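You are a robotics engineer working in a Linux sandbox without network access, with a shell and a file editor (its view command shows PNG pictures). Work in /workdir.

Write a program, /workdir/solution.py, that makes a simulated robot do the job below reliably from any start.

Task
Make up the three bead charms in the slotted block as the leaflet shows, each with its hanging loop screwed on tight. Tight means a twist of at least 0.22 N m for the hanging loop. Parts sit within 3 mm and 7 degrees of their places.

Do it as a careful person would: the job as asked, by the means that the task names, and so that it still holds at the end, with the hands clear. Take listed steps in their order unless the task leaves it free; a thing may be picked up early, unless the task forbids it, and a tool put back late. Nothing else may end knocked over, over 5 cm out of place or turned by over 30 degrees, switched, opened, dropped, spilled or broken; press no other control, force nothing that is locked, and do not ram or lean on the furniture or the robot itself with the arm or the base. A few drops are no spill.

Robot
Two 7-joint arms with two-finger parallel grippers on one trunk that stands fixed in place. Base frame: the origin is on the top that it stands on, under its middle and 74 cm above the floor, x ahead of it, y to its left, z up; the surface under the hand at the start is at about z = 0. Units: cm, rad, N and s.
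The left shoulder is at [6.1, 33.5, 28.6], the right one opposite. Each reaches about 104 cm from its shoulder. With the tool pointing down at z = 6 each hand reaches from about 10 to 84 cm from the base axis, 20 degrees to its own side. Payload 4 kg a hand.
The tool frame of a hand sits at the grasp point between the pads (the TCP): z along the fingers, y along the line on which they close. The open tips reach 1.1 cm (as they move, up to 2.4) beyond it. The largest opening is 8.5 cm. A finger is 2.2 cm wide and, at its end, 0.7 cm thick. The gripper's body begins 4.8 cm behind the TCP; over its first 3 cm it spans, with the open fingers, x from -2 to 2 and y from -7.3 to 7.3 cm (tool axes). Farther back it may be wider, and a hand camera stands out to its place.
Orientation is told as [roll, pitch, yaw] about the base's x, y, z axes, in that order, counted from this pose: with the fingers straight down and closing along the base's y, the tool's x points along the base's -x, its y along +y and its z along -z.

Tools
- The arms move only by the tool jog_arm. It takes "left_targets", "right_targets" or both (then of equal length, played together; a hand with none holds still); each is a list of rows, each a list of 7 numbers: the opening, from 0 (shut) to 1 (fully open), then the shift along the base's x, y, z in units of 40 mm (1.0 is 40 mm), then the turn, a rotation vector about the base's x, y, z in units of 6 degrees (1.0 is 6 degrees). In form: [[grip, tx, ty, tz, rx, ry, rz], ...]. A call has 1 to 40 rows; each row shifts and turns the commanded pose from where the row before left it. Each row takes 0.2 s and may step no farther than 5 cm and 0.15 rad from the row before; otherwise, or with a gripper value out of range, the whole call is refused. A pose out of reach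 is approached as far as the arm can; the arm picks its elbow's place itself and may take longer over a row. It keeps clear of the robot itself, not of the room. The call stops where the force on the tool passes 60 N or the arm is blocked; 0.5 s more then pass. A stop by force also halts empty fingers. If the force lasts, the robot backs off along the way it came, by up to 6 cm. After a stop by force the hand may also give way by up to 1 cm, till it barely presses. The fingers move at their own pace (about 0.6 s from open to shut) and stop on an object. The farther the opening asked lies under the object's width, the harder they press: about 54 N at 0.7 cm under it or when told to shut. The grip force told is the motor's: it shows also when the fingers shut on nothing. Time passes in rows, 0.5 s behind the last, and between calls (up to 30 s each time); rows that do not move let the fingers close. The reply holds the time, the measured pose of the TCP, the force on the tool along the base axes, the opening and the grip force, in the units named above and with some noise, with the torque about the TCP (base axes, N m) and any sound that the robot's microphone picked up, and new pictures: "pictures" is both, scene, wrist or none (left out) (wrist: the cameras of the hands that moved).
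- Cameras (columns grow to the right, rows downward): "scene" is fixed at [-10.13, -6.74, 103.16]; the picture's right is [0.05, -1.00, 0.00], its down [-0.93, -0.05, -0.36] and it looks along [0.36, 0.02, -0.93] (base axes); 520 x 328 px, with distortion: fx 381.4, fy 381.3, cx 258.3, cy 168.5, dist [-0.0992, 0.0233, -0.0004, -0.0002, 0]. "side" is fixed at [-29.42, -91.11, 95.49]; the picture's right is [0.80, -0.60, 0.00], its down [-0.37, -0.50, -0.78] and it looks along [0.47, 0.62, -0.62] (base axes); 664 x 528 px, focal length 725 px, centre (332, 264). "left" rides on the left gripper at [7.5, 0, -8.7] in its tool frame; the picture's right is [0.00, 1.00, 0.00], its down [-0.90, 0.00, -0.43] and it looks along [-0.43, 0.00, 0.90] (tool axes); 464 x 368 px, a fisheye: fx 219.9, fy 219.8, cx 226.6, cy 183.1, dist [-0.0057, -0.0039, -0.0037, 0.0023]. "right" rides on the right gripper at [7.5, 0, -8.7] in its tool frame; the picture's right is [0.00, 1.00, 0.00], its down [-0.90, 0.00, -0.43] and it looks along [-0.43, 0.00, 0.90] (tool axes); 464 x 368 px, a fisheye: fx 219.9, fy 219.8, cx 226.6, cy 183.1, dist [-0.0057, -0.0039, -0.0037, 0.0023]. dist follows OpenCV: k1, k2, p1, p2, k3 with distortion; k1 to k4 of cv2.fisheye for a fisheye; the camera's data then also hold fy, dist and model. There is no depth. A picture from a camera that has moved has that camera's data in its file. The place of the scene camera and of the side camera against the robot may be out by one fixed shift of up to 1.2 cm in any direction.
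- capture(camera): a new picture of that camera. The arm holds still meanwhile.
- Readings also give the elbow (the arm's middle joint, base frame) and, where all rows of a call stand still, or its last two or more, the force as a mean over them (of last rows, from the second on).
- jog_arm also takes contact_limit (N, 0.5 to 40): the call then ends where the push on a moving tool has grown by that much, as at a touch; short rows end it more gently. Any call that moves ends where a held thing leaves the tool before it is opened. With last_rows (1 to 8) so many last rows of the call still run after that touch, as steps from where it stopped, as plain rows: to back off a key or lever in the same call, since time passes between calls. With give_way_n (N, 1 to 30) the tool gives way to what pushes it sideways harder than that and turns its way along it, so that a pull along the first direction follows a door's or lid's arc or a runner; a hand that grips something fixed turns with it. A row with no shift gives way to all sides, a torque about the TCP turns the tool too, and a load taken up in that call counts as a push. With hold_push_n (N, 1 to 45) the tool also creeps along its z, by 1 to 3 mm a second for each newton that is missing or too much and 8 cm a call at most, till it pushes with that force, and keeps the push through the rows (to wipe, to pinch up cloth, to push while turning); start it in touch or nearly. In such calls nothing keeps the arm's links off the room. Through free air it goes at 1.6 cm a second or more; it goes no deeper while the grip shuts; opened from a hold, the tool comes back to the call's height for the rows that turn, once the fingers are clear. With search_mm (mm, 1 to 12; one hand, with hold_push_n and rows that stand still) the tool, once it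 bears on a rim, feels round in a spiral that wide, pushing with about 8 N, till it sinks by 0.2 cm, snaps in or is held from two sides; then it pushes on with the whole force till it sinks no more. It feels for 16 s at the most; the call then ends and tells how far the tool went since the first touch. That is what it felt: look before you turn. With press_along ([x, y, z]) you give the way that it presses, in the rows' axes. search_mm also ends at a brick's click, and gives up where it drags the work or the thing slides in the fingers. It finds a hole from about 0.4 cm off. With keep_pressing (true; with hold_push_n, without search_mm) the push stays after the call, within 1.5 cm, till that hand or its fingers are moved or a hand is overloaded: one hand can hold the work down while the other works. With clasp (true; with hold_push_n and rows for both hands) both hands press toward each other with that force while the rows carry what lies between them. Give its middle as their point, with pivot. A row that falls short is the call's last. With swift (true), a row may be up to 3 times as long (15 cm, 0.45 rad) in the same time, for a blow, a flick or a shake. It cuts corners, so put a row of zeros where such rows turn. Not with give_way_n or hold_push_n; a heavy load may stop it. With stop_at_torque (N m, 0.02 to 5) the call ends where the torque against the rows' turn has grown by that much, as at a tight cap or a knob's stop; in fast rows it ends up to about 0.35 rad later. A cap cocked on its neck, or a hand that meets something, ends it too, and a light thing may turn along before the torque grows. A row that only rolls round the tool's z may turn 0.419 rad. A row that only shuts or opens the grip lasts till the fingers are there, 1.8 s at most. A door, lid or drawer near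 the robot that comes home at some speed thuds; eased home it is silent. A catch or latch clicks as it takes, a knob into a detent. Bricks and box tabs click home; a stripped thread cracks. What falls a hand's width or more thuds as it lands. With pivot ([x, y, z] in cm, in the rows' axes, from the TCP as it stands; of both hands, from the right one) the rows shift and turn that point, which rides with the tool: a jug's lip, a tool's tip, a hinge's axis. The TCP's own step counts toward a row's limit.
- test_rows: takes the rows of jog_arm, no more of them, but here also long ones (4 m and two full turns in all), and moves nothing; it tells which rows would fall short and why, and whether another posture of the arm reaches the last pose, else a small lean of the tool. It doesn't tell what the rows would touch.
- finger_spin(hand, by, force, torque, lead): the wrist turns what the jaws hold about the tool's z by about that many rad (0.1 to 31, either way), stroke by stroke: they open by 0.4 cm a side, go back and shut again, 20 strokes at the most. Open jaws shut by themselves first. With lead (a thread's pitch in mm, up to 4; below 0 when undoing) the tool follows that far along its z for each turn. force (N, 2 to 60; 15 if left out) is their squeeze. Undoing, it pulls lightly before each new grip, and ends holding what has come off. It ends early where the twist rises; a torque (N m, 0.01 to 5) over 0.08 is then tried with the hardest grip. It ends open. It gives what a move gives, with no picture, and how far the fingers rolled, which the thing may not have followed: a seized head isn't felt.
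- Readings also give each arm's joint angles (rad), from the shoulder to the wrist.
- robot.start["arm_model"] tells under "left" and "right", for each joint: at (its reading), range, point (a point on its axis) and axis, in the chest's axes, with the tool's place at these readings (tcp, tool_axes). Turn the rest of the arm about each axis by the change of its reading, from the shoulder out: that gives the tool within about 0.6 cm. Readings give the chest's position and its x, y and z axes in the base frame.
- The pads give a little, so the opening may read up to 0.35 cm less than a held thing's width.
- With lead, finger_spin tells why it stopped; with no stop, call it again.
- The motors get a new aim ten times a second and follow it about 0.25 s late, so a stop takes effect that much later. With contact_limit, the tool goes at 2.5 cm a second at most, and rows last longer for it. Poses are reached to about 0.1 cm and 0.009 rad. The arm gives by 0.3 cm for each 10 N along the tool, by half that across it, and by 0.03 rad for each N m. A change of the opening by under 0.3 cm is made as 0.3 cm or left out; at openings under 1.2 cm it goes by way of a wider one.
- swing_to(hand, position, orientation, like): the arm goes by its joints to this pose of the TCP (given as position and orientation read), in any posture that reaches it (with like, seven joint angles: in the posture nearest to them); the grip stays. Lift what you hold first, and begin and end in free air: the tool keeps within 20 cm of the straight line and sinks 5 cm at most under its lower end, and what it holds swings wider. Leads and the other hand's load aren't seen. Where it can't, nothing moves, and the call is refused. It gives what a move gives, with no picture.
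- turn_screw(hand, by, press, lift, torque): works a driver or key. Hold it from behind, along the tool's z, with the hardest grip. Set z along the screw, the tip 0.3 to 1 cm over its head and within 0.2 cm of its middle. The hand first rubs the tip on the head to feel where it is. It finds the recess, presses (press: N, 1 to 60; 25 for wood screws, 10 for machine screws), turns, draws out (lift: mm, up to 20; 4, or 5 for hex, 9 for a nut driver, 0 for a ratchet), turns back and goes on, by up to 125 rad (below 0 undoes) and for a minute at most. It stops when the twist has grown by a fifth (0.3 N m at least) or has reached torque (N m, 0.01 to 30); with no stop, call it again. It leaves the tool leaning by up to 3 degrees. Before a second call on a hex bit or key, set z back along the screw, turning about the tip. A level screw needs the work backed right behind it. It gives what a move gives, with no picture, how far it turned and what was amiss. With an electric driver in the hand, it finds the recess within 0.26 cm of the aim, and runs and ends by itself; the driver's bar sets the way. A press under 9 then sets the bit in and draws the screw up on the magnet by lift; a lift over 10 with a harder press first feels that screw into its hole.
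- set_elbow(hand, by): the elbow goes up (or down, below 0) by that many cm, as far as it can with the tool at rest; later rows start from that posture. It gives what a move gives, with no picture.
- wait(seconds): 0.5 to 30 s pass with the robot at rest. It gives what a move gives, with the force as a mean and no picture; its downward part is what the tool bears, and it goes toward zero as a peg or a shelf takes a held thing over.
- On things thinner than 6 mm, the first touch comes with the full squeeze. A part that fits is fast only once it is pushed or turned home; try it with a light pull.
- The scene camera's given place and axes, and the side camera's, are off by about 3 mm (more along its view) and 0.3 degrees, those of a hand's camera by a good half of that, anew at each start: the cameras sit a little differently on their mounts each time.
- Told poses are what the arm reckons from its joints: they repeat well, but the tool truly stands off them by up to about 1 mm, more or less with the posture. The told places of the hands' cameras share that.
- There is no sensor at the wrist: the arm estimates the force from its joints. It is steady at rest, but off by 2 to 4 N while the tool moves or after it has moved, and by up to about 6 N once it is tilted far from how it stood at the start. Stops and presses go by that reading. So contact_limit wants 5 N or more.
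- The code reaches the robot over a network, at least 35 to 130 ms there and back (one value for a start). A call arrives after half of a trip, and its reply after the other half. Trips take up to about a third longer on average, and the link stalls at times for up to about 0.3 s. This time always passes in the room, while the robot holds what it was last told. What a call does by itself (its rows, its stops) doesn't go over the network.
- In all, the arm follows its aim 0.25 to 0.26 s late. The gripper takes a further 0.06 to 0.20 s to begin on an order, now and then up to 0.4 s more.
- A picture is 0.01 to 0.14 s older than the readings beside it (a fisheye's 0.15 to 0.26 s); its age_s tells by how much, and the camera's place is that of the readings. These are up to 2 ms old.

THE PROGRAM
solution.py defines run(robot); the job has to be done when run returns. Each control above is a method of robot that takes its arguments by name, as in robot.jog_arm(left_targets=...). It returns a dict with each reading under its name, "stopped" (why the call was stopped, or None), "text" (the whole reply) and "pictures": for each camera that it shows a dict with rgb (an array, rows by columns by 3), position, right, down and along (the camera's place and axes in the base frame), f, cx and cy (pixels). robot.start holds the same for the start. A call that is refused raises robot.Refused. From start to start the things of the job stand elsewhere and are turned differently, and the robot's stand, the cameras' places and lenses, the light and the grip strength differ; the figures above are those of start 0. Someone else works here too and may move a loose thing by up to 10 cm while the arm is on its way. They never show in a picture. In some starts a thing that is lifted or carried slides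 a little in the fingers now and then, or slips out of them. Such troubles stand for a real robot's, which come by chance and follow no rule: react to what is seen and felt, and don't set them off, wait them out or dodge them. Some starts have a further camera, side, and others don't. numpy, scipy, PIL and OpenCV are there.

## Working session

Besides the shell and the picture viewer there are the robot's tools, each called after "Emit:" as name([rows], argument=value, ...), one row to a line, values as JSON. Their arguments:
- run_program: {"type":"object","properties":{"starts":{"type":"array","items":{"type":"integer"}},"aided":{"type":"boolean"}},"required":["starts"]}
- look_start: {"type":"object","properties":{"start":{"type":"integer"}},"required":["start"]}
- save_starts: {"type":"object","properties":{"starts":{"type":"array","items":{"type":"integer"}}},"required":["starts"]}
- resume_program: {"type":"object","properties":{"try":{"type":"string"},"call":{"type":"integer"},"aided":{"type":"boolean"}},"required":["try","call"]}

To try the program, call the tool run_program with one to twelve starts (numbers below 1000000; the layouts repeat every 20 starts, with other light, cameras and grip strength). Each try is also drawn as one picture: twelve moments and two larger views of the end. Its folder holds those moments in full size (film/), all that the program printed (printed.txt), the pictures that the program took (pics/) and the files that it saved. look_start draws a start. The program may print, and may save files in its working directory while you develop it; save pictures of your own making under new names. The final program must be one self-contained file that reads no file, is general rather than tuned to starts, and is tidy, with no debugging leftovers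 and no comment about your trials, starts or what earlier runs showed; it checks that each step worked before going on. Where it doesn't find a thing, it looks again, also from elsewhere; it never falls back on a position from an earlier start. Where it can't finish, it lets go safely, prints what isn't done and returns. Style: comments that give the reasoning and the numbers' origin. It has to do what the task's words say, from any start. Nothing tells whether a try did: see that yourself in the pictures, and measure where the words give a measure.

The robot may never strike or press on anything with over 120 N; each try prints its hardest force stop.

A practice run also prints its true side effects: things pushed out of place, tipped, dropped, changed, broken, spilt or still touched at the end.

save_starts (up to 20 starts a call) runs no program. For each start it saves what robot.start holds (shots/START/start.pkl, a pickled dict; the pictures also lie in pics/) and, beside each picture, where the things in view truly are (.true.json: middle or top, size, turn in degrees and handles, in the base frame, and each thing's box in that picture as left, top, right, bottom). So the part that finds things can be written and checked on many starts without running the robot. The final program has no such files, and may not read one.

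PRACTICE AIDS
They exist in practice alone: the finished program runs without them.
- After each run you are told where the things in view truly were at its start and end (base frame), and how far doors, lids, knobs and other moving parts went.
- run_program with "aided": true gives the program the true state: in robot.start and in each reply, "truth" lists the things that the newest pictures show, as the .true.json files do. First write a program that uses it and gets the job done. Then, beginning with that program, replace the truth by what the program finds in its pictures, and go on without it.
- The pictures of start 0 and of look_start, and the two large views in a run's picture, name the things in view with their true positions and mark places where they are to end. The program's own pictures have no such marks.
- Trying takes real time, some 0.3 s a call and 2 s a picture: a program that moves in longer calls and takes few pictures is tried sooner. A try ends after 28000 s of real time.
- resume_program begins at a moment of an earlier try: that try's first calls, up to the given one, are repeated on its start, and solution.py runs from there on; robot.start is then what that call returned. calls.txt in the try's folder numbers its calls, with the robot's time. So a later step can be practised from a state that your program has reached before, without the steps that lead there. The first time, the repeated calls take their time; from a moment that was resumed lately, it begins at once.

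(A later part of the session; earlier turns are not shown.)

```bash
cd /workdir; cat > brief.sh <<'EOF'
#!/bin/bash
# brief.sh run from-regex count
awk "/$2/,0" runs/$1/log.txt | grep -E '=====|DROP|FINAL|found|let go|lifted|!!!|SLID|REFUSED|stopped in row [0-9]+ \([a-z]+ hand\): [^C]|out of reach|leant' | sed -E 's/ q\[[^]]*\] F\[[^]]*\]//; s/  +/ /g; s/0\.0,/0,/g; s/ v[0-9-]+\]/]&/; s/\] v/ v/' | head -${3:-40} | cut -c1-${4:-150}
EOF
chmod +x brief.sh; echo 5; ./brief.sh 028_start5 '===== loop' 200 | awk '/=====/{n++} n==4' | head -32; echo 14; ./brief.sh 028_start14 '===== ' 200 | awk '/=====/{n++} n==2||n==4' | head -34
```

```text
5
[737s v58] ===== loop1 744r
[777s v61] found loop <[22.46 22.71 1.24] z[0, 0, 1.0] h-25> true-est [22.14 0.19 -0.54] tilt 0 yaw 15.0
[792s v61] lifted l [22.4 22.72 8.5 ] [155. -12. -0.] o0.4 held <[0.66 0. 3.26] z[-0.2, -0, -0.98] h0> true-est [22.21 0.17 -4.47] tilt 0 yaw 15.0
[795s v61] DROP loop [22.4 22.72 20. ]
[799s v61] !!! Slipped _drop_run/step on purpose
[838s v64] found loop <[19.42 19.67 1.5 ] z[0.96, -0.21, -0.17] h-17> true-est [24.5 3.38 0.02] tilt 0 yaw 15.0
[858s v64] !!! Setback step/fetch/lift the jaws did not get it
[898s v67] found loop <[19.43 19.94 1.5 ] z[0.96, -0.13, -0.25] h-25> true-est [24.5 3.05 0.08] tilt 0 yaw 15.0
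[917s v67] !!! Setback step/fetch/lift the jaws did not get it
[948s v70] found loop <[19.12 20.12 1.36] z[0.97, -0.12, -0.19] h-25> true-est [24.8 2.86 0.18] tilt 0 yaw 15.0
[964s v70] !!! Setback step/fetch/lift the jaws did not get it
[989s v73] found loop <[27.31 32.73 1.33] z[0.57, -0.8, -0.16] h-73> true-est [16.89 -9.26 0.18] tilt 0 yaw 15.0
[1004s v73] lifted l [27.81 32.1 7.36] [130. -21. 0.] o1.4 held <[0.02 0. 2.22] z[0.98, 0.07, -0.2] h-200> true-est [16.89 -9.24 -3.77] tilt 0 yaw 15.
[1004s v73] !!! Setback _drop_run/step/fetch it has to be put down upright and within reach
[1030s v74] let go l [43.81 19.94 6.75] [135. 33. 0.] o2.41
[1040s v77] found loop <[44.83 17.87 0.97] z[0.76, -0.59, -0.27] h-183> true-est [-0.77 5.44 0.62] tilt 0 yaw 15.0
[1053s v77] lifted l [45.6 17.43 6.88] [150. -21. -0.] o1.48 held <[0.01 0. 2.21] z[0.99, 0.13, -0.09] h19> true-est [-0.86 5.48 -3.22] tilt 0 yaw 15.
[1053s v77] !!! Setback _drop_run/step/fetch it has to be put down upright and within reach
[1077s v78] let go l [43.86 19.9 6.85] [135. 33. 0.] o2.52
[1088s v81] found loop <[45.63 18.6 0.81] z[0.43, -0.89, -0.13] h-150> true-est [-1.34 4.93 0.68] tilt 0 yaw 15.0
[1104s v81] lifted l [45.89 18.34 6.74] [130. -9. 0.] o1.4 held <[-0.02 0. 1.97] z[0.97, 0.24, -0.02] h46> true-est [-1.37 4.94 -3.31] tilt 0 yaw 15.0
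[1104s v81] !!! Setback _drop_run/step/fetch it has to be put down upright and within reach
[1129s v82] let go l [43.97 19.87 6.62] [135. 33. 0.] o2.41
[1139s v85] found loop <[44.91 18.29 0.89] z[0.65, -0.74, -0.18] h-125> true-est [-0.77 5.12 0.64] tilt 0 yaw 15.0
[1155s v85] lifted l [45.61 17.93 6.84] [150. -21. -0.] o1.56 held <[0. 0. 2.27] z[0.94, 0.31, -0.16] h86> true-est [-0.77 5.08 -3.19] tilt 0 yaw 15.0
[1155s v85] !!! Setback _drop_run/step/fetch it has to be put down upright and within reach
[1179s v86] let go l [43.86 17.9 6.91] [135. 33. 0.] o2.6
[1190s v89] found loop <[44.92 15.98 0.67] z[0.73, -0.67, 0.13] h-232> true-est [-0.83 7.39 0.64] tilt 0 yaw 15.0
[1206s v89] lifted l [45.2 15.77 6.73] [150. -9. -0.] o1.4 held <[-0.03 0. 1.97] z[0.94, 0.22, -0.28] h32> true-est [-0.82 7.43 -3.48] tilt 0 yaw 15.0
[1206s v89] !!! Setback _drop_run/step/fetch it has to be put down upright and within reach
[1230s v90] let go l [44.03 19.86 6.64] [135. 33. -0.] o2.41
[1240s v93] found loop <[45.52 18.8 0.77] z[0.66, -0.74, -0.09] h-137> true-est [-1.39 4.62 0.7 ] tilt 0 yaw 15.0
14
[198s v17] ===== yellow1 190r
[212s v19] found yellow <[ 32.19 -32.61 2.17] z[0, 0, 1.0] h0> true-est [ 0.01 0.01 -0.37] tilt 0 yaw -130.0
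[234s v19] lifted r [ 32.2 -32.58 7.33] [170. 0. 0.] o2.65 held <[0.02 0. 1.47] z[0, 0, -1.0] h-190> true-est [-0.03 -0.01 -0.06] tilt 0 yaw -130.0
[241s v20] DROP yellow [ 30.85 -25.52 9. ]
[244s v20] !!! Slipped _drop_run/step on purpose
[295s v28] found yellow <[ 29.27 -36.48 1.55] z[-0.78, -0.34, -0.53] h-156> true-est [0.03 0.08 0.35] tilt 90 yaw -100.0
[310s v28] lifted r [ 29.62 -36.35 7.41] [-160. -12. 0.] o2.67 held <[-0.04 0. 1.55] z[-0.72, 0.05, 0.69] h-3> true-est [ 0.12 0.07 -0. ] tilt 90 yaw 
[310s v28] !!! Setback _drop_run/step/fetch it has to be put down upright and within reach
[332s v29] let go r [ 40.96 -68.2 6.43] [135. 45. 0.] o3.73
[346s v32] found yellow <[ 41.62 -68.98 1.55] z[-0.3, -0.71, 0.64] h-113> true-est [-0.02 -0.02 -0.25] tilt 43 yaw -57.0
[360s v32] lifted r [ 41.5 -69.49 6.86] [ 70. -21. 0.] o2.73 held <[0.05 0. 1.52] z[0.49, 0.04, -0.87] h-177> true-est [ 0.03 0.02 -0.12] tilt 42 yaw 
[360s v32] !!! Setback _drop_run/step/fetch it has to be put down upright and within reach
[372s v33] !!! Slipped travel/cross/swing it slipped out of the fingers
[566s v58] found yellow <[27.22 21.22 1.55] z[0.8, -0.58, -0.18] h-36> true-est [ 4.98 -49.02 0.25] tilt 0 yaw -40.0
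[580s v58] lifted l [27.63 20.86 8.35] [140. -21. 0.] o2.67 held <[0.08 0. 1.62] z[0.98, -0.08, -0.19] h-184> true-est [ 4.96 -48.99 -5.01] tilt 0 yaw
[580s v58] !!! Setback _drop_run/step/fetch it has to be put down upright and within reach
[607s v59] let go l [15.64 0.2 6.45] [60. 51. -0.] o3.6
[1191s v117] !!! Trouble step/fetch/find it was not found
[1316s v125] ===== loop1 1151r
[1351s v128] found loop <[23.02 21.13 1.23] z[0, 0, 1.0] h-241> true-est [ 0.08 -0.13 -0.03] tilt 0 yaw -62.0
[1365s v128] lifted l [22.98 21.31 8.41] [120. -9. -0.] o0.4 held <[0.7 0. 3.2] z[-0.15, -0, -0.99] h0> true-est [ 0.01 -0.15 0.06] tilt 0 yaw -60.0
[1371s v128] DROP loop [24.39 12.22 9. ]
[1374s v128] !!! Slipped _drop_run/step on purpose
[1385s v131] found loop <[28.83 9.66 2.85] z[0.78, 0.02, -0.62] h9> true-est [-3.38 -0.08 -1.21] tilt 90 yaw 2.0
[1401s v131] !!! Setback step/fetch/lift the jaws did not get it
[1412s v134] found loop <[22. 7.87 1.25] z[0.65, -0.76, -0.11] h-215> true-est [3.55 2.26 0.03] tilt 90 yaw 2.0
[1427s v134] !!! Setback step/fetch/lift the jaws did not get it
[1438s v137] found loop <[22.67 7.94 1.27] z[-0.34, -0.93, -0.13] h-192> true-est [3.56 2.21 0.02] tilt 90 yaw 2.0
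[1454s v137] lifted l [22.37 7.14 7.53] [ 70. -21. 0.] o1.45 held <[-0.02 0. 2.26] z[0.97, 0, -0.24] h-267> true-est [ 3.59 2.23 -4.14] tilt 90 yaw 2.
[1454s v137] !!! Setback _drop_run/step/fetch it has to be put down upright and within reach
[1481s v138] let go l [43.77 8.58 6.39] [120. 51. 0.] o2.4
[1498s v141] found loop <[44.91 7.16 0.61] z[0, 0, 1.0] h43> true-est [-18.91 2.34 -0.11] tilt 90 yaw 2.0
[1523s v141] lifted l [44.94 7.23 7.77] [-137. 0. 0.] o0.4 held <[-0.05 0. 3.07] z[0, 0, -1.0] h-0> true-est [-18.9 2.31 -4.2 ] tilt 90 yaw 2.0
[1524s v141] FINAL true-est [-18.9 2.32 -11.44] tilt 90 yaw 2.0
```

```bash
cd /workdir && wc -l src/*.py && cat src/00_head.py src/10_view.py
```

```text
  153 src/00_head.py
  131 src/10_view.py
   74 src/20_block.py
  182 src/30_brass.py
   91 src/40_beads.py
  154 src/50_arm.py
  172 src/60_bench.py
  299 src/65_fetch.py
  244 src/70_job.py
  107 src/90_dev.py
 1607 total
"""Makes up three bead charms in the slotted block and screws their hanging loops on.

Lengths are in cm and angles in degrees unless a name says otherwise. Everything is found
with the two hand cameras. The left hand does the bars and the loops, the right hand the beads.
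"""
import contextlib
import itertools
from collections import namedtuple
from functools import partial

import cv2
import numpy as np
from scipy.optimize import least_squares
from scipy.spatial.transform import Rotation

X, Y, Z = np.eye(3)

# ---------------------------------------------------------------- the kit, as measured

# The block's frame lies on the table under the middle slot, with x away from the labels.
SLOT_Y = (6.5, 0.0, -6.5)           # slots 1, 2 and 3
SLOT_SIZE, BLOCK_TOP, SLOT_FLOOR = (0.55, 2.3), 2.6, 0.8
LABEL_SIZE, LABEL_X, LABEL_Z = (1.6, 2.0), -3.8, 0.87
TRAY_FLOOR = 0.5
LOOSE_TOP = 3.6                     # finger tips at this height pass over the block and all loose parts

# A bar's frame lies in the end of its paddle, with z along the rod and y across the paddle.
BAR_LENGTH, COLLAR_TOP, ROD_RADIUS = 11.0, 3.0, 0.175
RAIL_Z = 2.2                        # height of a bar's axis on the tray's rails
ROD_TIP = SLOT_FLOOR + BAR_LENGTH

# A bead's frame lies in its middle and a loop's in the middle of its barrel, with z along the hole.
Part = namedtuple('Part', 'width height hole')
BIG, DARK, SPACER, LOOP = Part(2.7, 2.5, 0.7), Part(1.6, 1.4, 0.55), Part(2.2, 0.9, 0.55), Part(1.4, 1.2, 0.35)
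# For each big bead: its range of hues, the saturation that sets it off from the bluish mat or the
# orange wood, and the least share of its outline that has this colour (the rest is flecks and eyelet).
COLOURS = {'orange': (10, 35, 0.66, 0.35), 'yellow': (39, 65, 0.58, 0.45), 'teal': (150, 198, 0.30, 0.13),
           'blue': (203, 245, 0.33, 0.11), 'purple': (255, 305, 0.28, 0.16), 'pink': (315, 358, 0.24, 0.20)}
PARTS = {'dark': DARK, 'spacer': SPACER, 'loop': LOOP, **{colour: BIG for colour in COLOURS}}
RING_MIDDLE, RING_THICKNESS = 1.25, 0.4
THREAD_TURN, THREAD_LEAD = 6 * 360, 0.05    # from where a loop takes on the rod to where it is home; cm a turn
LOOP_HOME = 11.95                   # the height of its barrel's middle then
TIGHT = 0.22                        # N m

# The leaflet's steps 2 to 7, each for slots 1, 2 and 3.
STEPS = (('bar', 'bar', 'bar'), ('dark', 'dark', 'dark'), ('pink', 'yellow', 'teal'),
         ('spacer', 'spacer', 'spacer'), ('blue', 'purple', 'orange'), ('loop', 'loop', 'loop'))


class Setback(Exception):
    """A try that did not work; the step can be begun again."""


class Slipped(Setback):
    """What the hand held has left it."""


class Astray(Setback):
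    """A part was not taken by its place, which may therefore not be where it was."""


class Trouble(Exception):
    """A step that cannot be done."""


# ---------------------------------------------------------------- geometry

Pose = namedtuple('Pose', 'at axes')    # a place, and the frame's axes as columns


def turn(axis, degrees):
    return Rotation.from_rotvec(np.radians(degrees) * np.asarray(axis, float)).as_matrix()


def tool_axes(yaw, pitch=0.0, roll=0.0):
    """With a pitch below 0 the fingers point away from the camera's side."""
    return turn(Z, yaw) @ turn(Y, pitch) @ turn(X, roll) @ np.diag([-1.0, 1.0, -1.0])


def tool_angles(axes):
    return Rotation.from_matrix(axes @ np.diag([-1.0, 1.0, -1.0])).as_euler('ZYX', degrees=True)


def chain(outer, inner):
    return Pose(outer.at + outer.axes @ inner.at, outer.axes @ inner.axes)


def inverse(pose):
    return Pose(-pose.axes.T @ pose.at, pose.axes.T)


def shifted(pose, by):
    return Pose(pose.at + by, pose.axes)


def at_height(pose, z):
    """The pose, raised to z if it is lower."""
    return shifted(pose, Z * max(0.0, z - pose.at[2]))


def level(x, y, z, yaw=0.0):
    return Pose(np.array([x, y, z], float), turn(Z, yaw))


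def pointing(at, axis):
    """A pose with its z along an axis and its y level."""
    return Pose(np.asarray(at, float), turn(Z, heading(axis)) @ turn(Y, angle_between(Z, axis)))


def between(a, b, share):
    rotation = Rotation.from_matrix(b.axes @ a.axes.T).as_rotvec()
    return Pose(a.at + share * (b.at - a.at), Rotation.from_rotvec(share * rotation).as_matrix() @ a.axes)


def degrees_apart(a, b):
    return np.degrees(Rotation.from_matrix(a.axes @ b.axes.T).magnitude())


def points_of(pose, points):
    return pose.at + np.asarray(points, float) @ pose.axes.T


def heading(vector):
    return np.degrees(np.arctan2(vector[1], vector[0]))


def wrap(degrees, period=360.0):
    return (degrees + period / 2) % period - period / 2


def angle_between(a, b):
    return np.degrees(np.arctan2(np.linalg.norm(np.cross(a, b)), np.dot(a, b)))


def apart(a, b):
    """The level distance between two places."""
    return np.hypot(a[0] - b[0], a[1] - b[1])


def box(xs, ys, zs):
    return np.array([(x, y, z) for x in xs for y in ys for z in zs], float)


def drum(radius, low, high, sides=12):
    turns = np.linspace(0, 2 * np.pi, sides, endpoint=False)
    return np.array([(radius * np.cos(t), radius * np.sin(t), z) for t in turns for z in (low, high)])


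def finger_reach(opening):
    """How far the finger tips stand out beyond the TCP: 2.4 when shut, 1.1 when fully open."""
    return 2.4 - 1.3 * (opening / 8.5) ** 2.4


# ---------------------------------------------------------------- pictures

def gripper_shape(opening):
    """The gripper as its own camera sees it. A shape is a list of convex pieces, each given by its corners."""
    half, tip = opening / 2, finger_reach(opening)
    body = np.vstack([box((-2, 2.2), (-3.2, 3.2), (-4.6,)), box((-3.5, 3.5), (-3.8, 3.8), (-7.5,))])
    pad = box((-1.15, 1.15), (half - 0.05, half + 0.75), (tip - 4.2, tip))
    finger = box((-0.9, 0.9), (half + 0.5, half + 1.5), (tip - 4.2, tip - 1.6))
    links = np.vstack([box((-1.6, 1.6), (half, half + 2.4), (tip - 4.2,)), box((-1.6, 1.6), (1.0, 7.3), (-7.0,)),
                       box((-1.6, 1.6), (5.0 + half / 2,), (-4.9,))])
    return [body] + [piece * (1, side, 1) for piece in (pad, finger, links) for side in (-1, 1)]


class View:
    """A hand camera's picture, with the hand's pose and the camera's mount on the hand."""

    def __init__(self, picture, hand, opening, mount, white):
        self.raw = picture['rgb']
        self.rgb = self.raw.astype(np.float32) * np.float32(white)
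        self.focal = np.array([picture['f'], picture['fy']])
        self.centre = np.array([picture['cx'], picture['cy']])
        self.dist = picture['dist']
        self.hand, self.camera = hand, chain(hand, mount)
        # 1 where the picture shows the table; 0 outside the lens's circle and on what hides it.
        rows, columns = np.indices(self.raw.shape[:2])
        self.clear = np.float32((np.hypot(columns - self.centre[0], rows - self.centre[1]) < 224) & (rows < 330))
        self.hide(gripper_shape(opening), hand)

    def project(self, points, camera=None):
        camera = camera or self.camera
        local = (np.asarray(points, float) - camera.at) @ camera.axes
        radius = np.maximum(np.hypot(local[..., 0], local[..., 1]), 1e-9)
        angle = np.arctan2(radius, local[..., 2])
        bent = angle * np.polyval([*self.dist[::-1], 1.0], np.minimum(angle, 1.2) ** 2)
        return local[..., :2] * (bent / radius)[..., None] * self.focal + self.centre

    def hide(self, shape, pose):
        for piece in shape:
            outline = cv2.convexHull(self.project(points_of(pose, piece)).astype(np.float32))
            cv2.fillConvexPoly(self.clear, np.round(outline).astype(np.int32), 0)

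    def sample(self, image, points):
        pixels = self.project(points).astype(np.float32)
        return cv2.remap(image, pixels[..., 0], pixels[..., 1], cv2.INTER_LINEAR)

    def grey(self):
        return self.rgb.mean(2)

    def colours(self):
        """The log of red, green and blue, with shadows counting for less than changes of colour."""
        shade = np.log(self.rgb + 12)
        return shade - 0.7 * shade.mean(2, keepdims=True)

    def brass(self):
        """How much each pixel looks like brass: about 1 on it, 0.35 on wood and 0 on grey."""
        _, green, blue = cv2.split(cv2.GaussianBlur(self.rgb, (0, 0), 0.6))
        glint = self.raw[..., :2].min(2) > 235      # burnt out, so without a colour of its own
        return np.where(glint, 1.0, 1.7 * (green - blue) / (green + blue + 12)).astype(np.float32)


def sheet(pose, half_x, half_y, per_cm):
    """A grid of points on the x-y plane of a pose, to see a picture as from straight above it."""
    xs, ys = (np.arange(-round(half * per_cm), round(half * per_cm) + 1) / per_cm for half in (half_x, half_y))
    return pose.at + xs[:, None, None] * pose.axes[:, 0] + ys[None, :, None] * pose.axes[:, 1]


def edge_kernel(outside, band):
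    """Inside less outside along an outline; `outside` is each cell's signed distance from it."""
    return balanced(-outside * np.exp(-0.5 * (outside / band) ** 2))


def balanced(kernel):
    return np.where(kernel > 0, kernel / kernel.clip(0).sum(), kernel / (-kernel).clip(0).sum()).astype(np.float32)


def from_rectangle(size):
    return lambda cells: np.max(np.abs(cells[..., :2]) - np.array(size) / 2, axis=-1)


def from_circle(width):
    return lambda cells: np.hypot(cells[..., 0], cells[..., 1]) - width / 2


def centre_on(view, image, guess, outline, half, play, band=0.08):
    """Shifts an outline in the plane of `guess` to where the image is brightest inside it against
    outside. Returns that place and the contrast there, which is 0 if the place is not in sight."""
    per_cm, half = 25, np.asarray(half) + 3 * band
    kernel = edge_kernel(outline(sheet(level(0, 0, 0), *half, per_cm)), band)
    cells = sheet(guess, *(half + play), per_cm)
    score = cv2.matchTemplate(view.sample(image, cells), kernel, cv2.TM_CCORR)
    hidden = cv2.matchTemplate(1 - view.sample(view.clear, cells), np.abs(kernel), cv2.TM_CCORR)
    i, j = np.unravel_index(np.where(hidden < 0.02, score, -np.inf).argmax(), score.shape)
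    if not (0 < i < score.shape[0] - 1 and 0 < j < score.shape[1] - 1):
        return guess.at, 0.0
    shift = np.array([i + vertex(*score[i - 1:i + 2, j]), j + vertex(*score[i, j - 1:j + 2])])
    shift = (shift - (np.array(score.shape) - 1) / 2) / per_cm
    return guess.at + guess.axes[:, :2] @ shift, float(score[i, j])


def vertex(before, at, after):
    """Where the parabola through three even samples has its top, from the middle one."""
    return float(np.clip(0.5 * (before - after) / min(before - 2 * at + after, -1e-9), -0.5, 0.5))


def peaks(score, least, spacing):
    """The cells of a map's separate tops, the highest first."""
    score, found = score.copy(), []
    while score.max() > least and len(found) < 40:
        i, j = np.unravel_index(score.argmax(), score.shape)
        found.append((i, j))
        cv2.circle(score, (int(j), int(i)), int(spacing), float(least), -1)
    return found


def unevenness(view, cells):
    """How far the ground at these points is from being all of one colour: over 0.15 if something lies there."""
    pixels = view.sample(cv2.GaussianBlur(view.colours(), (0, 0), 1.0), cells).reshape(-1, 3)
    return float(np.percentile(np.linalg.norm(pixels - np.median(pixels, axis=0), axis=1), 96))


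def change(before, after, place, half, shift=0.0):
    """How much the colours about a place differ between two views, with the place shifted in the second."""
    cells = sheet(level(*place), half, half, 15)
    return np.abs(after.sample(after.colours(), cells + shift) - before.sample(before.colours(), cells)).mean()


def has_risen(before, after, place):
    """Whether what was at a place has gone up with the hand between two views, rather than stayed."""
    return change(before, after, place, 1.3, after.hand.at - before.hand.at) < change(before, after, place, 1.3)
```

```bash
cd /workdir && cat src/20_block.py src/30_brass.py
```

```text
# ---------------------------------------------------------------- finding the block

# What is measured on the block: its three white labels and its three dark slots.
MARKS = ([((LABEL_X, y, LABEL_Z), LABEL_SIZE, 1) for y in SLOT_Y]
         + [((0.0, y, BLOCK_TOP), SLOT_SIZE, -1) for y in SLOT_Y])


def spot_block(view):
    """Rough poses for the block in a wide view, the likeliest first: where each of its marks
    stands out against what lies beside it."""
    per_cm, found = 6, []
    shade = np.log(view.grey() + 10)

    def moved(values, x, y):
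        return np.roll(values, (-round(x * per_cm), -round(y * per_cm)), (0, 1))

    for yaw in range(-40, 41, 3):
        cells, scores = sheet(level(*view.hand.at[:2], 0, yaw), 26, 36, per_cm), []
        for x, z, sign, size, around in ((LABEL_X, LABEL_Z, 1, (9, 7), ((0, 2.2), (0, -2.2))),
                                         (0, BLOCK_TOP, -1, (9, 3), ((0, 2.2), (0, -2.2), (0.8, 0), (-0.8, 0)))):
            patch = cv2.blur(view.sample(sign * shade, cells + z * Z), size)
            seen = cv2.erode(view.sample(view.clear, cells + z * Z), np.ones((27, 27))) > 0.99
            contrast = seen * (patch - np.max([moved(patch, *offset) for offset in around], axis=0))
            scores += [moved(contrast, x, y) for y in SLOT_Y]
        score = np.min(scores, axis=0)
        i, j = np.unravel_index(score.argmax(), score.shape)
        found.append((score[i, j], level(*cells[i, j], yaw)))
    poses = []
    for score, pose in sorted(found, key=lambda item: -item[0]):
        if score > 0.1 and all(apart(pose.at, other.at) > 4 for other in poses):
            poses.append(pose)
    return poses


def measure_marks(view, block, play):
    """The picture places of those marks that are in sight, by their number in MARKS."""
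    grey, pixels = view.grey(), {}
    for number, (place, size, sign) in enumerate(MARKS):
        guess = Pose(points_of(block, place), block.axes)
        at, contrast = centre_on(view, sign * grey, guess, from_rectangle(size), np.array(size) / 2, play)
        if contrast > 0.12 * view.sample(grey, sheet(guess, 1.2, 1.4, 5)).mean():
            pixels[number] = view.project(at)
    return pixels


def white_of(view, block):
    """Gains for red, green and blue that make the labels' paper neutral."""
    paper = np.vstack([view.sample(view.raw.astype(np.float32), sheet(chain(block, level(*place)), 0.6, 0.8, 10))
                       .reshape(-1, 3) for place, _, sign in MARKS if sign > 0])
    colour = paper[paper.sum(1) > np.median(paper.sum(1))].mean(0)
    return colour.mean() / colour


def adjust(sightings, block, mount, mount_known):
    """Fits the block's pose, and unless it is known the camera's mount, to the marks measured in
    several views. Views at different yaws tell the two apart. Returns both and the misfit in pixels."""
    marks = np.array([place for place, _, _ in MARKS])
    # A camera sits within about 0.17 cm and 0.003 rad of its told place; the arm's height is good to 0.06 cm.
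    spread = np.array([5, 5, 0.06, 20] + [0.17] * 3 + [0.003] * 3) * np.where(np.arange(10) > 3, not mount_known, 1)

    def unpack(values):
        step = values * spread
        return (Pose(block.at * (1, 1, 0) + step[:3], turn(Z, step[3]) @ block.axes),
                Pose(mount.at + step[4:7], Rotation.from_rotvec(step[7:]).as_matrix() @ mount.axes))

    def misses(values):
        pose, camera = unpack(values)
        return np.concatenate([view.project(points_of(pose, marks[number]), chain(view.hand, camera)) - pixel
                               for view, pixels in sightings for number, pixel in pixels.items()])

    values = least_squares(lambda v: np.r_[misses(v) / 0.5, v], np.zeros(10), loss='soft_l1', f_scale=2).x
    return (*unpack(values), 1.5 * np.median(np.abs(misses(values))))


# ---------------------------------------------------------------- finding the brass parts

def rod_shape(low, high):
    """In short lengths, as the fisheye bends straight lines."""
    cuts = np.linspace(low, high, int(np.ceil((high - low) / 2)) + 1)
    return [drum(ROD_RADIUS, a, b) for a, b in zip(cuts, cuts[1:])]


def ring_shape(radius=0.62, wire=0.08):
    def section(t):
        return [((radius + wire * np.cos(u)) * np.cos(t), wire * np.sin(u),
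                 RING_MIDDLE + (radius + wire * np.cos(u)) * np.sin(t)) for u in np.arange(6) * np.pi / 3]
    turns = np.linspace(0, 2 * np.pi, 13)
    return [np.array(section(a) + section(b)) for a, b in zip(turns, turns[1:])]


PADDLE_SHAPE = [np.array([(x, side * y, z) for x in (-0.22, 0.22) for side in (-1, 1)
                          for y, z in ((0.7, 0), (1.1, 0.4), (1.1, 1.85), (0.45, 2.8))]),
                drum(0.45, 2.8, COLLAR_TOP)]
BAR_SHAPE = PADDLE_SHAPE + rod_shape(COLLAR_TOP, BAR_LENGTH)
LOOP_SHAPE = [drum(0.65, -0.6, 0.55, 16)] + ring_shape()        # the ring lies in the x-z plane


class Window:
    """The part of a view around a brass part, to compare with the part's outline at a trial pose."""
    FINE = 4        # outlines are drawn this many times finer than the picture

    def __init__(self, view, shape, pose, margin):
        self.view = view
        pixels = view.project(points_of(pose, np.vstack(shape)))
        limit = np.array(view.clear.shape[::-1])
        self.low = np.clip(pixels.min(0) - margin, 0, limit - 2).astype(int)
        self.high = np.clip(pixels.max(0) + margin, self.low + 2, limit).astype(int)
        part = np.s_[self.low[1]:self.high[1], self.low[0]:self.high[0]]
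        self.brass, self.clear = view.brass()[part], view.clear[part]

    def draw(self, shape, pose):
        size = self.high - self.low
        canvas = np.zeros((size[1] * self.FINE, size[0] * self.FINE), np.uint8)
        pixels = self.view.project(points_of(pose, np.vstack(shape))) - self.low
        corners = np.round(((pixels + 0.5) * self.FINE - 0.5) * 16).astype(np.int32)
        for piece in np.split(corners, np.cumsum([len(piece) for piece in shape])[:-1]):
            cv2.fillConvexPoly(canvas, cv2.convexHull(piece), 255, cv2.LINE_8, 4)
        return cv2.resize(canvas, tuple(int(n) for n in size), interpolation=cv2.INTER_AREA) / np.float32(255)

    def expect(self, shape, pose, blur):
        """Takes the brass's level from inside the outline and the ground's from around it."""
        inside = self.draw(shape, pose)
        around = self.clear * (cv2.GaussianBlur(inside, (0, 0), blur) < 0.06)
        self.ground = (cv2.GaussianBlur(np.minimum(self.brass, 0.55) * around, (0, 0), 2 + blur)
                       / (cv2.GaussianBlur(around, (0, 0), 2 + blur) + 1e-6))
        body = self.brass[(inside > 0.9) & (self.clear > 0)]
        self.level = max(0.65, np.median(body)) if body.size else 1.0
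        self.seen = cv2.GaussianBlur(np.minimum(self.brass, 1.1 * self.level) * self.clear, (0, 0), blur - 0.9)
        self.blur = blur

    def model(self, shape, pose):
        cover = cv2.GaussianBlur(self.draw(shape, pose), (0, 0), 0.9)
        return cover, (self.ground + cover * (self.level - self.ground)) * self.clear

    def misses(self, shape, pose):
        return (cv2.GaussianBlur(self.model(shape, pose)[1], (0, 0), self.blur - 0.9) - self.seen).ravel()

    def tally(self, shape, pose):
        """The misfit near the outline, and what it would be with no part there."""
        cover, model = self.model(shape, pose)
        near = cv2.dilate(cover, np.ones((7, 7))) > 0.3
        return np.array([((image - self.seen)[near] ** 2).sum() for image in (model, self.ground * self.clear)])


def nudged(pose, middle, step):
    """The pose after a shift (cm) and a turn (degrees) about its own axes through `middle`."""
    axes = pose.axes @ Rotation.from_rotvec(np.radians(step[3:])).as_matrix()
    return Pose(points_of(pose, middle + step[:3]) - axes @ middle, axes)


# `quality` is the share of the brass along the outline that the shape explains (about 0.9 if it
# is right), and `amount` is how much brass that is.
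Fit = namedtuple('Fit', 'pose quality amount')


def fit_shape(views, shape, pose, middle, spread):
    """Moves a shape till its outline matches the brass in the views, from blurred to sharp.
    `spread` is how far it may be off along and about its own axes (0: not at all)."""
    middle, spread = np.array(middle, float), np.array(spread, float)
    free, step = np.flatnonzero(spread), np.zeros(6)
    probes = np.diag([0.04] * 3 + [np.degrees(0.04 / np.abs(np.vstack(shape) - middle).max())] * 2 + [3.0])
    windows = [Window(view, shape, pose, 24) for view in views]

    def misses(trial):
        # Neighbouring pixels err together, hence the low weight against `spread`.
        placed = nudged(pose, middle, trial)
        return np.concatenate([window.misses(shape, placed) for window in windows] + [0.5 * trial[free] / spread[free]])

    for blur in (3.0, 1.8, 1.2):
        for _ in range(4):
            for window in windows:
                window.expect(shape, nudged(pose, middle, step), blur)
            slopes = np.array([(misses(step + probes[k]) - misses(step - probes[k])) / 2 for k in free])
            change = np.linalg.solve(slopes @ slopes.T, -slopes @ misses(step))
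            step[free] += np.clip(change, -8, 8) * probes[free, free]
            if np.abs(change).max() < 0.1 * blur:
                break
    pose = nudged(pose, middle, step)
    left, whole = sum(window.tally(shape, pose) for window in windows)
    return Fit(pose, 1 - left / max(whole, 1e-6), whole - left)


def spot_brass(view, middle, half):
    """Rough poses of the lying bars, and of other small brass things, within `half` of a place."""
    per_cm = 8
    cells = sheet(level(*middle[:2], 1.5), half + 9, half + 9, per_cm)
    brass = view.sample(view.brass() * view.clear, cells)
    radius = np.linalg.norm(sheet(level(0, 0, 0), 2.4, 2.4, per_cm), axis=-1)
    core, rim = (np.float32(mask / mask.sum()) for mask in (radius < 0.6, (radius > 1.8) & (radius < 2.4)))
    blobs = cv2.filter2D(brass, -1, core) - cv2.filter2D(brass, -1, rim)
    turns = np.radians(np.arange(0, 360, 1.5))
    along = np.stack([np.cos(turns), np.sin(turns)], -1)[:, None]
    across = along[..., ::-1] * (-1, 1)
    bars, others = [], []
    for i, j in peaks(blobs * (np.abs(cells - middle)[..., :2].max(2) < half), 0.35, 2.2 * per_cm):
        def strip(side):
            spots = np.float32((i, j) + per_cm * (along * np.arange(2.2, 9, 0.2)[:, None] + across * side))
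            return cv2.remap(brass, spots[..., 1], spots[..., 0], cv2.INTER_LINEAR)

        # A bar shows as a thin ridge of brass that runs away from its paddle.
        sides = np.arange(-0.45, 0.46, 0.15)
        ridges = np.array([np.percentile(strip(s) - np.maximum(strip(s - 0.6), strip(s + 0.6)), 35, axis=1)
                           for s in sides])
        side, way = np.unravel_index(ridges.argmax(), ridges.shape)
        if ridges.max() > 0.13:
            end = cells[i, j] + np.r_[sides[side] * across[way, 0] - 1.3 * along[way, 0], 0]
            bars.append(pointing(end, np.r_[along[way, 0], 0]))
        else:
            others.append(level(*cells[i, j]))
    return bars, others


def find_rod(view, seat, low):
    """Looks for a standing rod, as a ridge of brass above height `low`. Returns how far its tip is off
    its place (a slot has 3.5 degrees of play, across the paddle only), or None if it is not there."""
    brass, heights = view.brass(), np.linspace(low, ROD_TIP - 0.3, 30)[:, None] - SLOT_FLOOR
    leans = np.arange(-0.8, 0.81, 0.04)[:, None] * seat.axes[:, 0]
    lines = seat.at + heights * Z + leans[:, None] * (heights - 0.9) / (BAR_LENGTH - 0.9)
    aside = turn(Z, heading(seat.at - view.camera.at)) @ Y
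    rod = np.mean([view.sample(brass, lines + side * aside) for side in (-0.1, 0, 0.1)], axis=0)
    ground = np.maximum(*(view.sample(brass, lines + side * aside) for side in (-0.4, 0.4)))
    seen = view.sample(view.clear, lines)
    ridges = ((rod - ground) * seen).sum(1) / (seen.sum(1) + 2)
    best = (ridges - 0.04 * np.linalg.norm(leans, axis=1)).argmax()
    if ridges[best] < 0.08:     # a rod gives 0.19 or more
        return None
    return leans[best] * (np.linalg.norm(leans[best]) > 0.15)       # less is within the error of the view


def fit_bar(views, guess):
    """A lying bar's pose from two views, whether it is on the rails, on the table or askew."""
    low, high = (on_sight_line(views[0], guess, z) for z in (0.5, RAIL_Z))
    free = max((fit_shape(views, BAR_SHAPE, start, (0, 0, 4), (1, 0.5, 0.7, 5, 8, 0)) for start in (low, high)),
               key=lambda fit: fit.quality)
    # The thin rod's slope is poorly seen, so the rails are believed if they explain about as much.
    on_rails = fit_shape(views, BAR_SHAPE, high, (0, 0, 4), (0, 0.5, 0.7, 5, 0, 0))
    return on_rails if on_rails.quality > free.quality - 0.05 else free


def on_sight_line(view, pose, z):
    """The pose at height z that the view shows in the same place."""
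    sight = pose.at - view.camera.at
    return shifted(pose, sight * (z - pose.at[2]) / sight[2])


def fit_loop(views, guess):
    """A loop's pose from two views. Neither its ring's direction nor whether it stands is known."""
    at = on_sight_line(views[0], guess, 1.0).at
    standing = [fit_shape(views, LOOP_SHAPE, level(*at, yaw), (0, 0, 0.4), (0.5, 0.5, 0.4, 0, 0, 40))
                for yaw in (0, 45, 90, 135)]
    # A lying loop tends to tip on to its ring, which then lies flat.
    lying = [fit_shape(views, LOOP_SHAPE, Pose(at, turn(Z, yaw) @ turn(Y, 100) @ turn(Z, roll)), (0, 0, 0.4),
                       (0.5, 0.5, 0.5, 25, 25, 60)) for yaw in range(0, 360, 45) for roll in (0, 90)]
    return max(standing + lying, key=lambda fit: fit.quality * fit.amount * (fit.quality > 0))
```

```bash
cd /workdir && cat src/40_beads.py src/50_arm.py
```

```text
# ---------------------------------------------------------------- finding the beads

Sighting = namedtuple('Sighting', 'at name strength')


def sectors(grid, count):
    """Masks that cut a grid about its middle like a cake."""
    number = np.floor(np.arctan2(grid[..., 1], grid[..., 0]) / (2 * np.pi) * count) % count
    return [number == k for k in range(count)]


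def spot_beads(view, middle, half):
    """The beads that lie within `half` of a place, wherever their holes point."""
    per_cm = 8
    cells = sheet(level(*middle[:2], 1.3), half + 4, half + 4, per_cm)
    rgb, seen = view.sample(view.rgb, cells), view.sample(view.clear, cells)
    grid = sheet(level(0, 0, 0), 2.4, 2.4, per_cm)
    radius = np.linalg.norm(grid, axis=-1)

    def mean(image, mask):
        return cv2.filter2D(image, -1, np.float32(mask / mask.sum()))

    def tops(score, least, name):
        in_sight = mean(seen, radius < PARTS[name].width / 2 + 0.3) > 0.95
        return [Sighting(cells[i, j], name, float(score[i, j] / least))
                for i, j in peaks(score * in_sight, least, 1.5 * per_cm)]

    def stands_out(image, bead):
        """By how much a disc exceeds its surroundings on nearly every side; an edge does so on half at most."""
        edge = bead.width / 2
        inner, outer = (radius > 0.45 * edge) & (radius < 0.9 * edge), (radius > edge + 0.1) & (radius < edge + 0.6)
        steps = [mean(image, inner & sector) - mean(image, outer & sector) for sector in sectors(grid, 10)]
        return np.sort(steps, axis=0)[1:4].mean(0)

    # The big beads are told by their colour.
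    hue, saturation, value = cv2.split(cv2.cvtColor(cv2.GaussianBlur(rgb, (0, 0), 0.6), cv2.COLOR_RGB2HSV))
    saturation *= value / (value + 4)       # the hue of black is noise
    big = []
    for name, (low, high, rich, least) in COLOURS.items():
        match = np.clip(np.minimum(hue - low, high - hue) / 6 + 0.5, 0, 1) * np.clip((saturation - rich) / 0.1 + 0.5, 0, 1)
        big += tops(mean(match, radius < 1.4) - mean(match, (radius > 1.8) & (radius < 2.4)), least, name)

    # A spacer is white on any ground. A dark bead is browner than the mat, and has less green
    # in its brown than the table, the rails and the brass have; shadows change neither.
    red, green, blue = cv2.split(np.log(rgb + 12))
    tint, ruddy = mean(red - blue, radius < 0.7), (red + blue) / 2 - green
    around = np.sort([mean(ruddy, (radius > 1.0) & (radius < 1.6) & sector) for sector in sectors(grid, 8)], axis=0)
    ruddy = mean(ruddy, radius < 0.7)
    brown = (tint > 0.08) & (tint < 0.6) & (ruddy > 0.025)
    small = tops(stands_out(blue, SPACER) * (np.abs(tint) < 0.25), 0.16, 'spacer')
    small += tops(np.maximum(stands_out(red - blue, DARK) / 0.15, (ruddy - around[4:7].mean(0)) / 0.022) * brown, 1, 'dark')

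    beads = []      # the big ones come first, as their flecks would pass for small ones
    for group in (big, small):
        for sighting in sorted(group, key=lambda s: -s.strength):
            if all(apart(sighting.at, other.at) > 0.42 * (PARTS[sighting.name].width + PARTS[other.name].width)
                   for other in beads):
                beads.append(sighting)
    return [bead for bead in beads if np.abs(bead.at - middle)[:2].max() <= half]


def find_outline(view, guess, bead, play=0.7):
    """The middle of a bead's round outline in the plane of `guess`, and the contrast along its faintest
    stretch but one. The root makes every side count, so that a hard shadow does not draw it away."""
    per_cm, half = 20, bead.width / 2 + 0.3
    grid = sheet(level(0, 0, 0), half, half, per_cm)
    kernel = edge_kernel(from_circle(bead.width)(grid), 0.08)
    channels = cv2.split(view.sample(view.colours(), sheet(guess, half + play, half + play, per_cm)))
    edges = np.array([np.linalg.norm([cv2.matchTemplate(channel, balanced(kernel * sector), cv2.TM_CCORR)
                                      for channel in channels], axis=0) for sector in sectors(grid, 12)])
    i, j = np.unravel_index(np.sqrt(edges).sum(0).argmax(), edges.shape[1:])
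    shift = (np.array([i, j]) - (edges.shape[1] - 1) / 2) / per_cm
    return guess.at + guess.axes[:, :2] @ shift, np.sort(edges[:, i, j])[1]


def find_hole(view, top, bead, play):
    """The middle of a bead's hole in the plane of `top`, and how much darker than its rim it is (0 to 1)."""
    shade = np.log(view.rgb[..., :2].mean(2) + 10)
    at, contrast = centre_on(view, -shade, top, from_circle(bead.hole), [bead.hole / 2] * 2, play, band=0.1)
    return at, 1 - np.exp(-contrast)


def find_axis(view, middle, bead):
    """The direction of a bead's hole, if its mouth is turned to the camera, and the mouth's contrast."""
    sight = (view.camera.at - middle) / np.linalg.norm(view.camera.at - middle)
    face = pointing(middle + 0.45 * bead.height * sight, sight)
    hole, contrast = find_hole(view, face, bead, 0.36 * bead.width)
    aside = (hole - face.at) / (bead.height / 2)
    return aside + sight * np.sqrt(max(0.0, 1 - aside @ aside)), contrast


# ---------------------------------------------------------------- the arms

def hand_boxes(opening):
    """The hand as boxes in the tool's frame: fingers, inner and outer links, camera, body, wrist."""
    half = opening / 2
    return np.array([((-1.1, -half - 1.5, -2.0), (1.1, half + 1.5, finger_reach(opening))),
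                     ((-2.0, -half - 3.3, -4.8), (2.0, half + 3.3, -2.0)),
                     ((-2.0, -7.3, -7.8), (2.0, 7.3, -4.2)),
                     ((2.0, -2.8, -12.0), (10.0, 2.8, -6.8)),
                     ((-3.8, -3.8, -14.0), (3.8, 3.8, -7.8)),
                     ((-4.7, -4.7, -35.0), (4.7, 4.7, -14.0))])


def tip_height(pose, opening):
    """The height of the finger tips' lowest corner."""
    return points_of(pose, box((-1.1, 1.1), (0,), (finger_reach(opening),)))[:, 2].min()


class Arm:
    """One arm with its hand and camera. The lengths are those of robot.start['arm_model']."""
    UPPER, FORE, HAND = 42.1, 31.4, 31.0
    SPAN = (25.6, 68.0)         # from the shoulder to the wrist, between a folded and a nearly straight elbow

    def __init__(self, robot, side):
        self.robot, self.side = robot, side
        self.sign = 1 if side == 'left' else -1
        self.shoulder = np.array([6.0, 33.0 * self.sign, 28.6])
        self.home = Pose(np.array([30.0, 46.0 * self.sign, 22.0]), tool_axes(180))
        self.held = None        # the pose in the hand of the part that it holds
        self.take(robot.start)
        self.asked = min(self.opening, 8.5)
        picture = robot.start['pictures'][side]
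        axes = Rotation.from_matrix(np.array([picture[k] for k in ('right', 'down', 'along')]).T).as_matrix()
        self.mount = chain(inverse(self.pose), Pose(np.array(picture['position']), axes))
        self.white = np.ones(3)
        self.block = None       # as this arm measures it: each arm errs in its own way

    def take(self, reply):
        """Takes in the readings of a reply."""
        roll, pitch, yaw = np.degrees(reply[self.side + '_orientation'])
        self.pose = Pose(np.array(reply[self.side + '_position']), tool_axes(yaw, pitch, roll))
        self.opening = reply[self.side + '_opening']
        self.twist = reply[self.side + '_ft_torque'][2]
        if self.held and self.opening < 0.18:       # half of the thinnest part
            self.held = None
            raise Slipped('it slipped out of the fingers')
        return reply

    def wrist(self, pose):
        return pose.at - self.HAND * pose.axes[:, 2] - self.shoulder

    def posture(self, pose):
        """The joint angles for a pose with the elbow straight up, where it is clear of the mast and the table."""
        wrist = self.wrist(pose)
        cosine = (wrist @ wrist - self.UPPER ** 2 - self.FORE ** 2) / (2 * self.UPPER * self.FORE)
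        bend = np.arccos(np.clip(cosine, -1, 1))
        lean = angle_between(Z, wrist) - heading((self.UPPER + self.FORE * np.cos(bend), self.FORE * np.sin(bend)))
        forearm = turn(Z, heading(wrist)) @ turn(Y, lean + np.degrees(bend))
        roll, droop, twist = Rotation.from_matrix(forearm.T @ pose.axes @ turn(Z, 180)).as_euler('ZYZ', degrees=True)
        if abs(roll) > 135:
            roll, droop, twist = wrap(roll + 180), -droop, wrap(twist + 180)
        return np.array([-self.sign * heading(wrist), lean, 0, np.degrees(bend), self.sign * roll, droop, self.sign * twist])

    def reaches(self, pose):
        return self.SPAN[0] <= np.linalg.norm(self.wrist(pose)) <= self.SPAN[1] and abs(self.posture(pose)[5]) < 110

    def easy_yaw(self, place):
        """The yaw at which an upright hand has its last joint in the middle: camera away from the shoulder."""
        return 180 + heading(place - self.shoulder)

    def rows_through(self, poses, step):
        """Rows along straight lines from here through the poses, of `step` cm and 8 degrees at most."""
        rows, last = [], self.pose
        for pose in poses:
            shift = pose.at - last.at
            rotation = Rotation.from_matrix(pose.axes @ last.axes.T).as_rotvec(degrees=True)
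            count = int(max(1, np.ceil(np.linalg.norm(shift) / step), np.ceil(np.linalg.norm(rotation) / 8)))
            rows += [[*(shift / 4 / count), *(rotation / 6 / count)]] * count
            last = pose
        return rows

    def send(self, rows, **options):
        """Plays rows of shifts and turns, up to a stop."""
        for first in range(0, len(rows), 40):
            targets = [[float(self.asked / 8.5), *map(float, row)] for row in rows[first:first + 40]]
            reply = self.take(self.robot.jog_arm(**{self.side + '_targets': targets}, pictures='none', **options))
            if reply['stopped'] or 'out of reach' in reply['text']:
                break

    def off(self, pose):
        """How far the hand is from a pose, with a degree counting as 0.1 cm."""
        return max(np.linalg.norm(pose.at - self.pose.at), degrees_apart(pose, self.pose) / 10)

    def go(self, *poses, step=3.0):
        """Moves through free air."""
        if len(poses) > 1 or self.off(poses[0]) > 0.3:
            self.send(self.rows_through(poses, step))
        if 0.6 < self.off(poses[-1]) < 3:
            self.send(self.rows_through(poses[-1:], 0.5), contact_limit=12)
        if self.off(poses[-1]) > 0.6:
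            raise Setback(f'the {self.side} arm did not get to {poses[-1].at.round(1)}')

    def settle(self, pose):
        """Moves through free air, and takes out the 0.1 cm by which a move falls short."""
        self.go(pose)
        for _ in range(3):
            if self.off(pose) > 0.03:
                self.send(self.rows_through([pose], 1.0))

    def feel(self, pose, limit=8.0, step=0.25):
        """Moves slowly to a pose. Returns False if something was met on the way."""
        for _ in range(2):      # the force is only estimated, so one stop may be a false one
            self.send(self.rows_through([pose], step), contact_limit=limit)
            if np.linalg.norm(pose.at - self.pose.at) < 0.15:
                return True
            limit *= 0.7
        return False

    def rise(self, by):
        self.send(self.rows_through([shifted(self.pose, by * Z)], 1.5))

    def roll(self, degrees, pace, sink=0.0, **options):
        """Turns about the upright, `pace` degrees in a row. Returns how far the hand went round."""
        count, before = int(np.ceil(abs(degrees) / pace)), tool_angles(self.pose.axes)[0]
        self.send([[0, 0, -sink / 4 / count, 0, 0, degrees / 6 / count]] * count, **options)
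        return degrees / 2 + wrap(tool_angles(self.pose.axes)[0] - before - degrees / 2)

    def jaws(self, opening):
        """Opens or shuts the jaws, and returns the opening at which they stand."""
        self.asked, self.held = opening, None
        self.send([[0] * 6])
        return self.opening

    def look(self):
        self.send([[0] * 6] * 2)        # a picture is up to 0.26 s old, so the hand has to have been at rest
        picture = self.robot.capture(camera=self.side)['pictures'][self.side]
        return View(picture, self.pose, self.opening, self.mount, self.white)

    def swing(self, pose):
        """Crosses free air by the joints, and arrives with the elbow up. Along straight lines the
        elbow would drift, and in time wind the shoulder up to its end."""
        middle = (self.pose.at + pose.at) / 2
        for way in ([pose], [Pose(middle, tool_axes(self.easy_yaw(middle))), pose]):
            with contextlib.suppress(self.robot.Refused):       # then nothing has moved
                for stop in way:
                    like = self.posture(stop)
                    like[6] = wrap(like[6] - 20) + 20       # of the last joint's two ends, this one is easier to leave
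                    self.take(self.robot.swing_to(hand=self.side, position=stop.at.tolist(),
                                                  orientation=np.radians(tool_angles(stop.axes)[::-1]).tolist(),
                                                  like=np.radians(np.clip(like, -160, 160)).tolist()))
                break
        self.go(pose)
```

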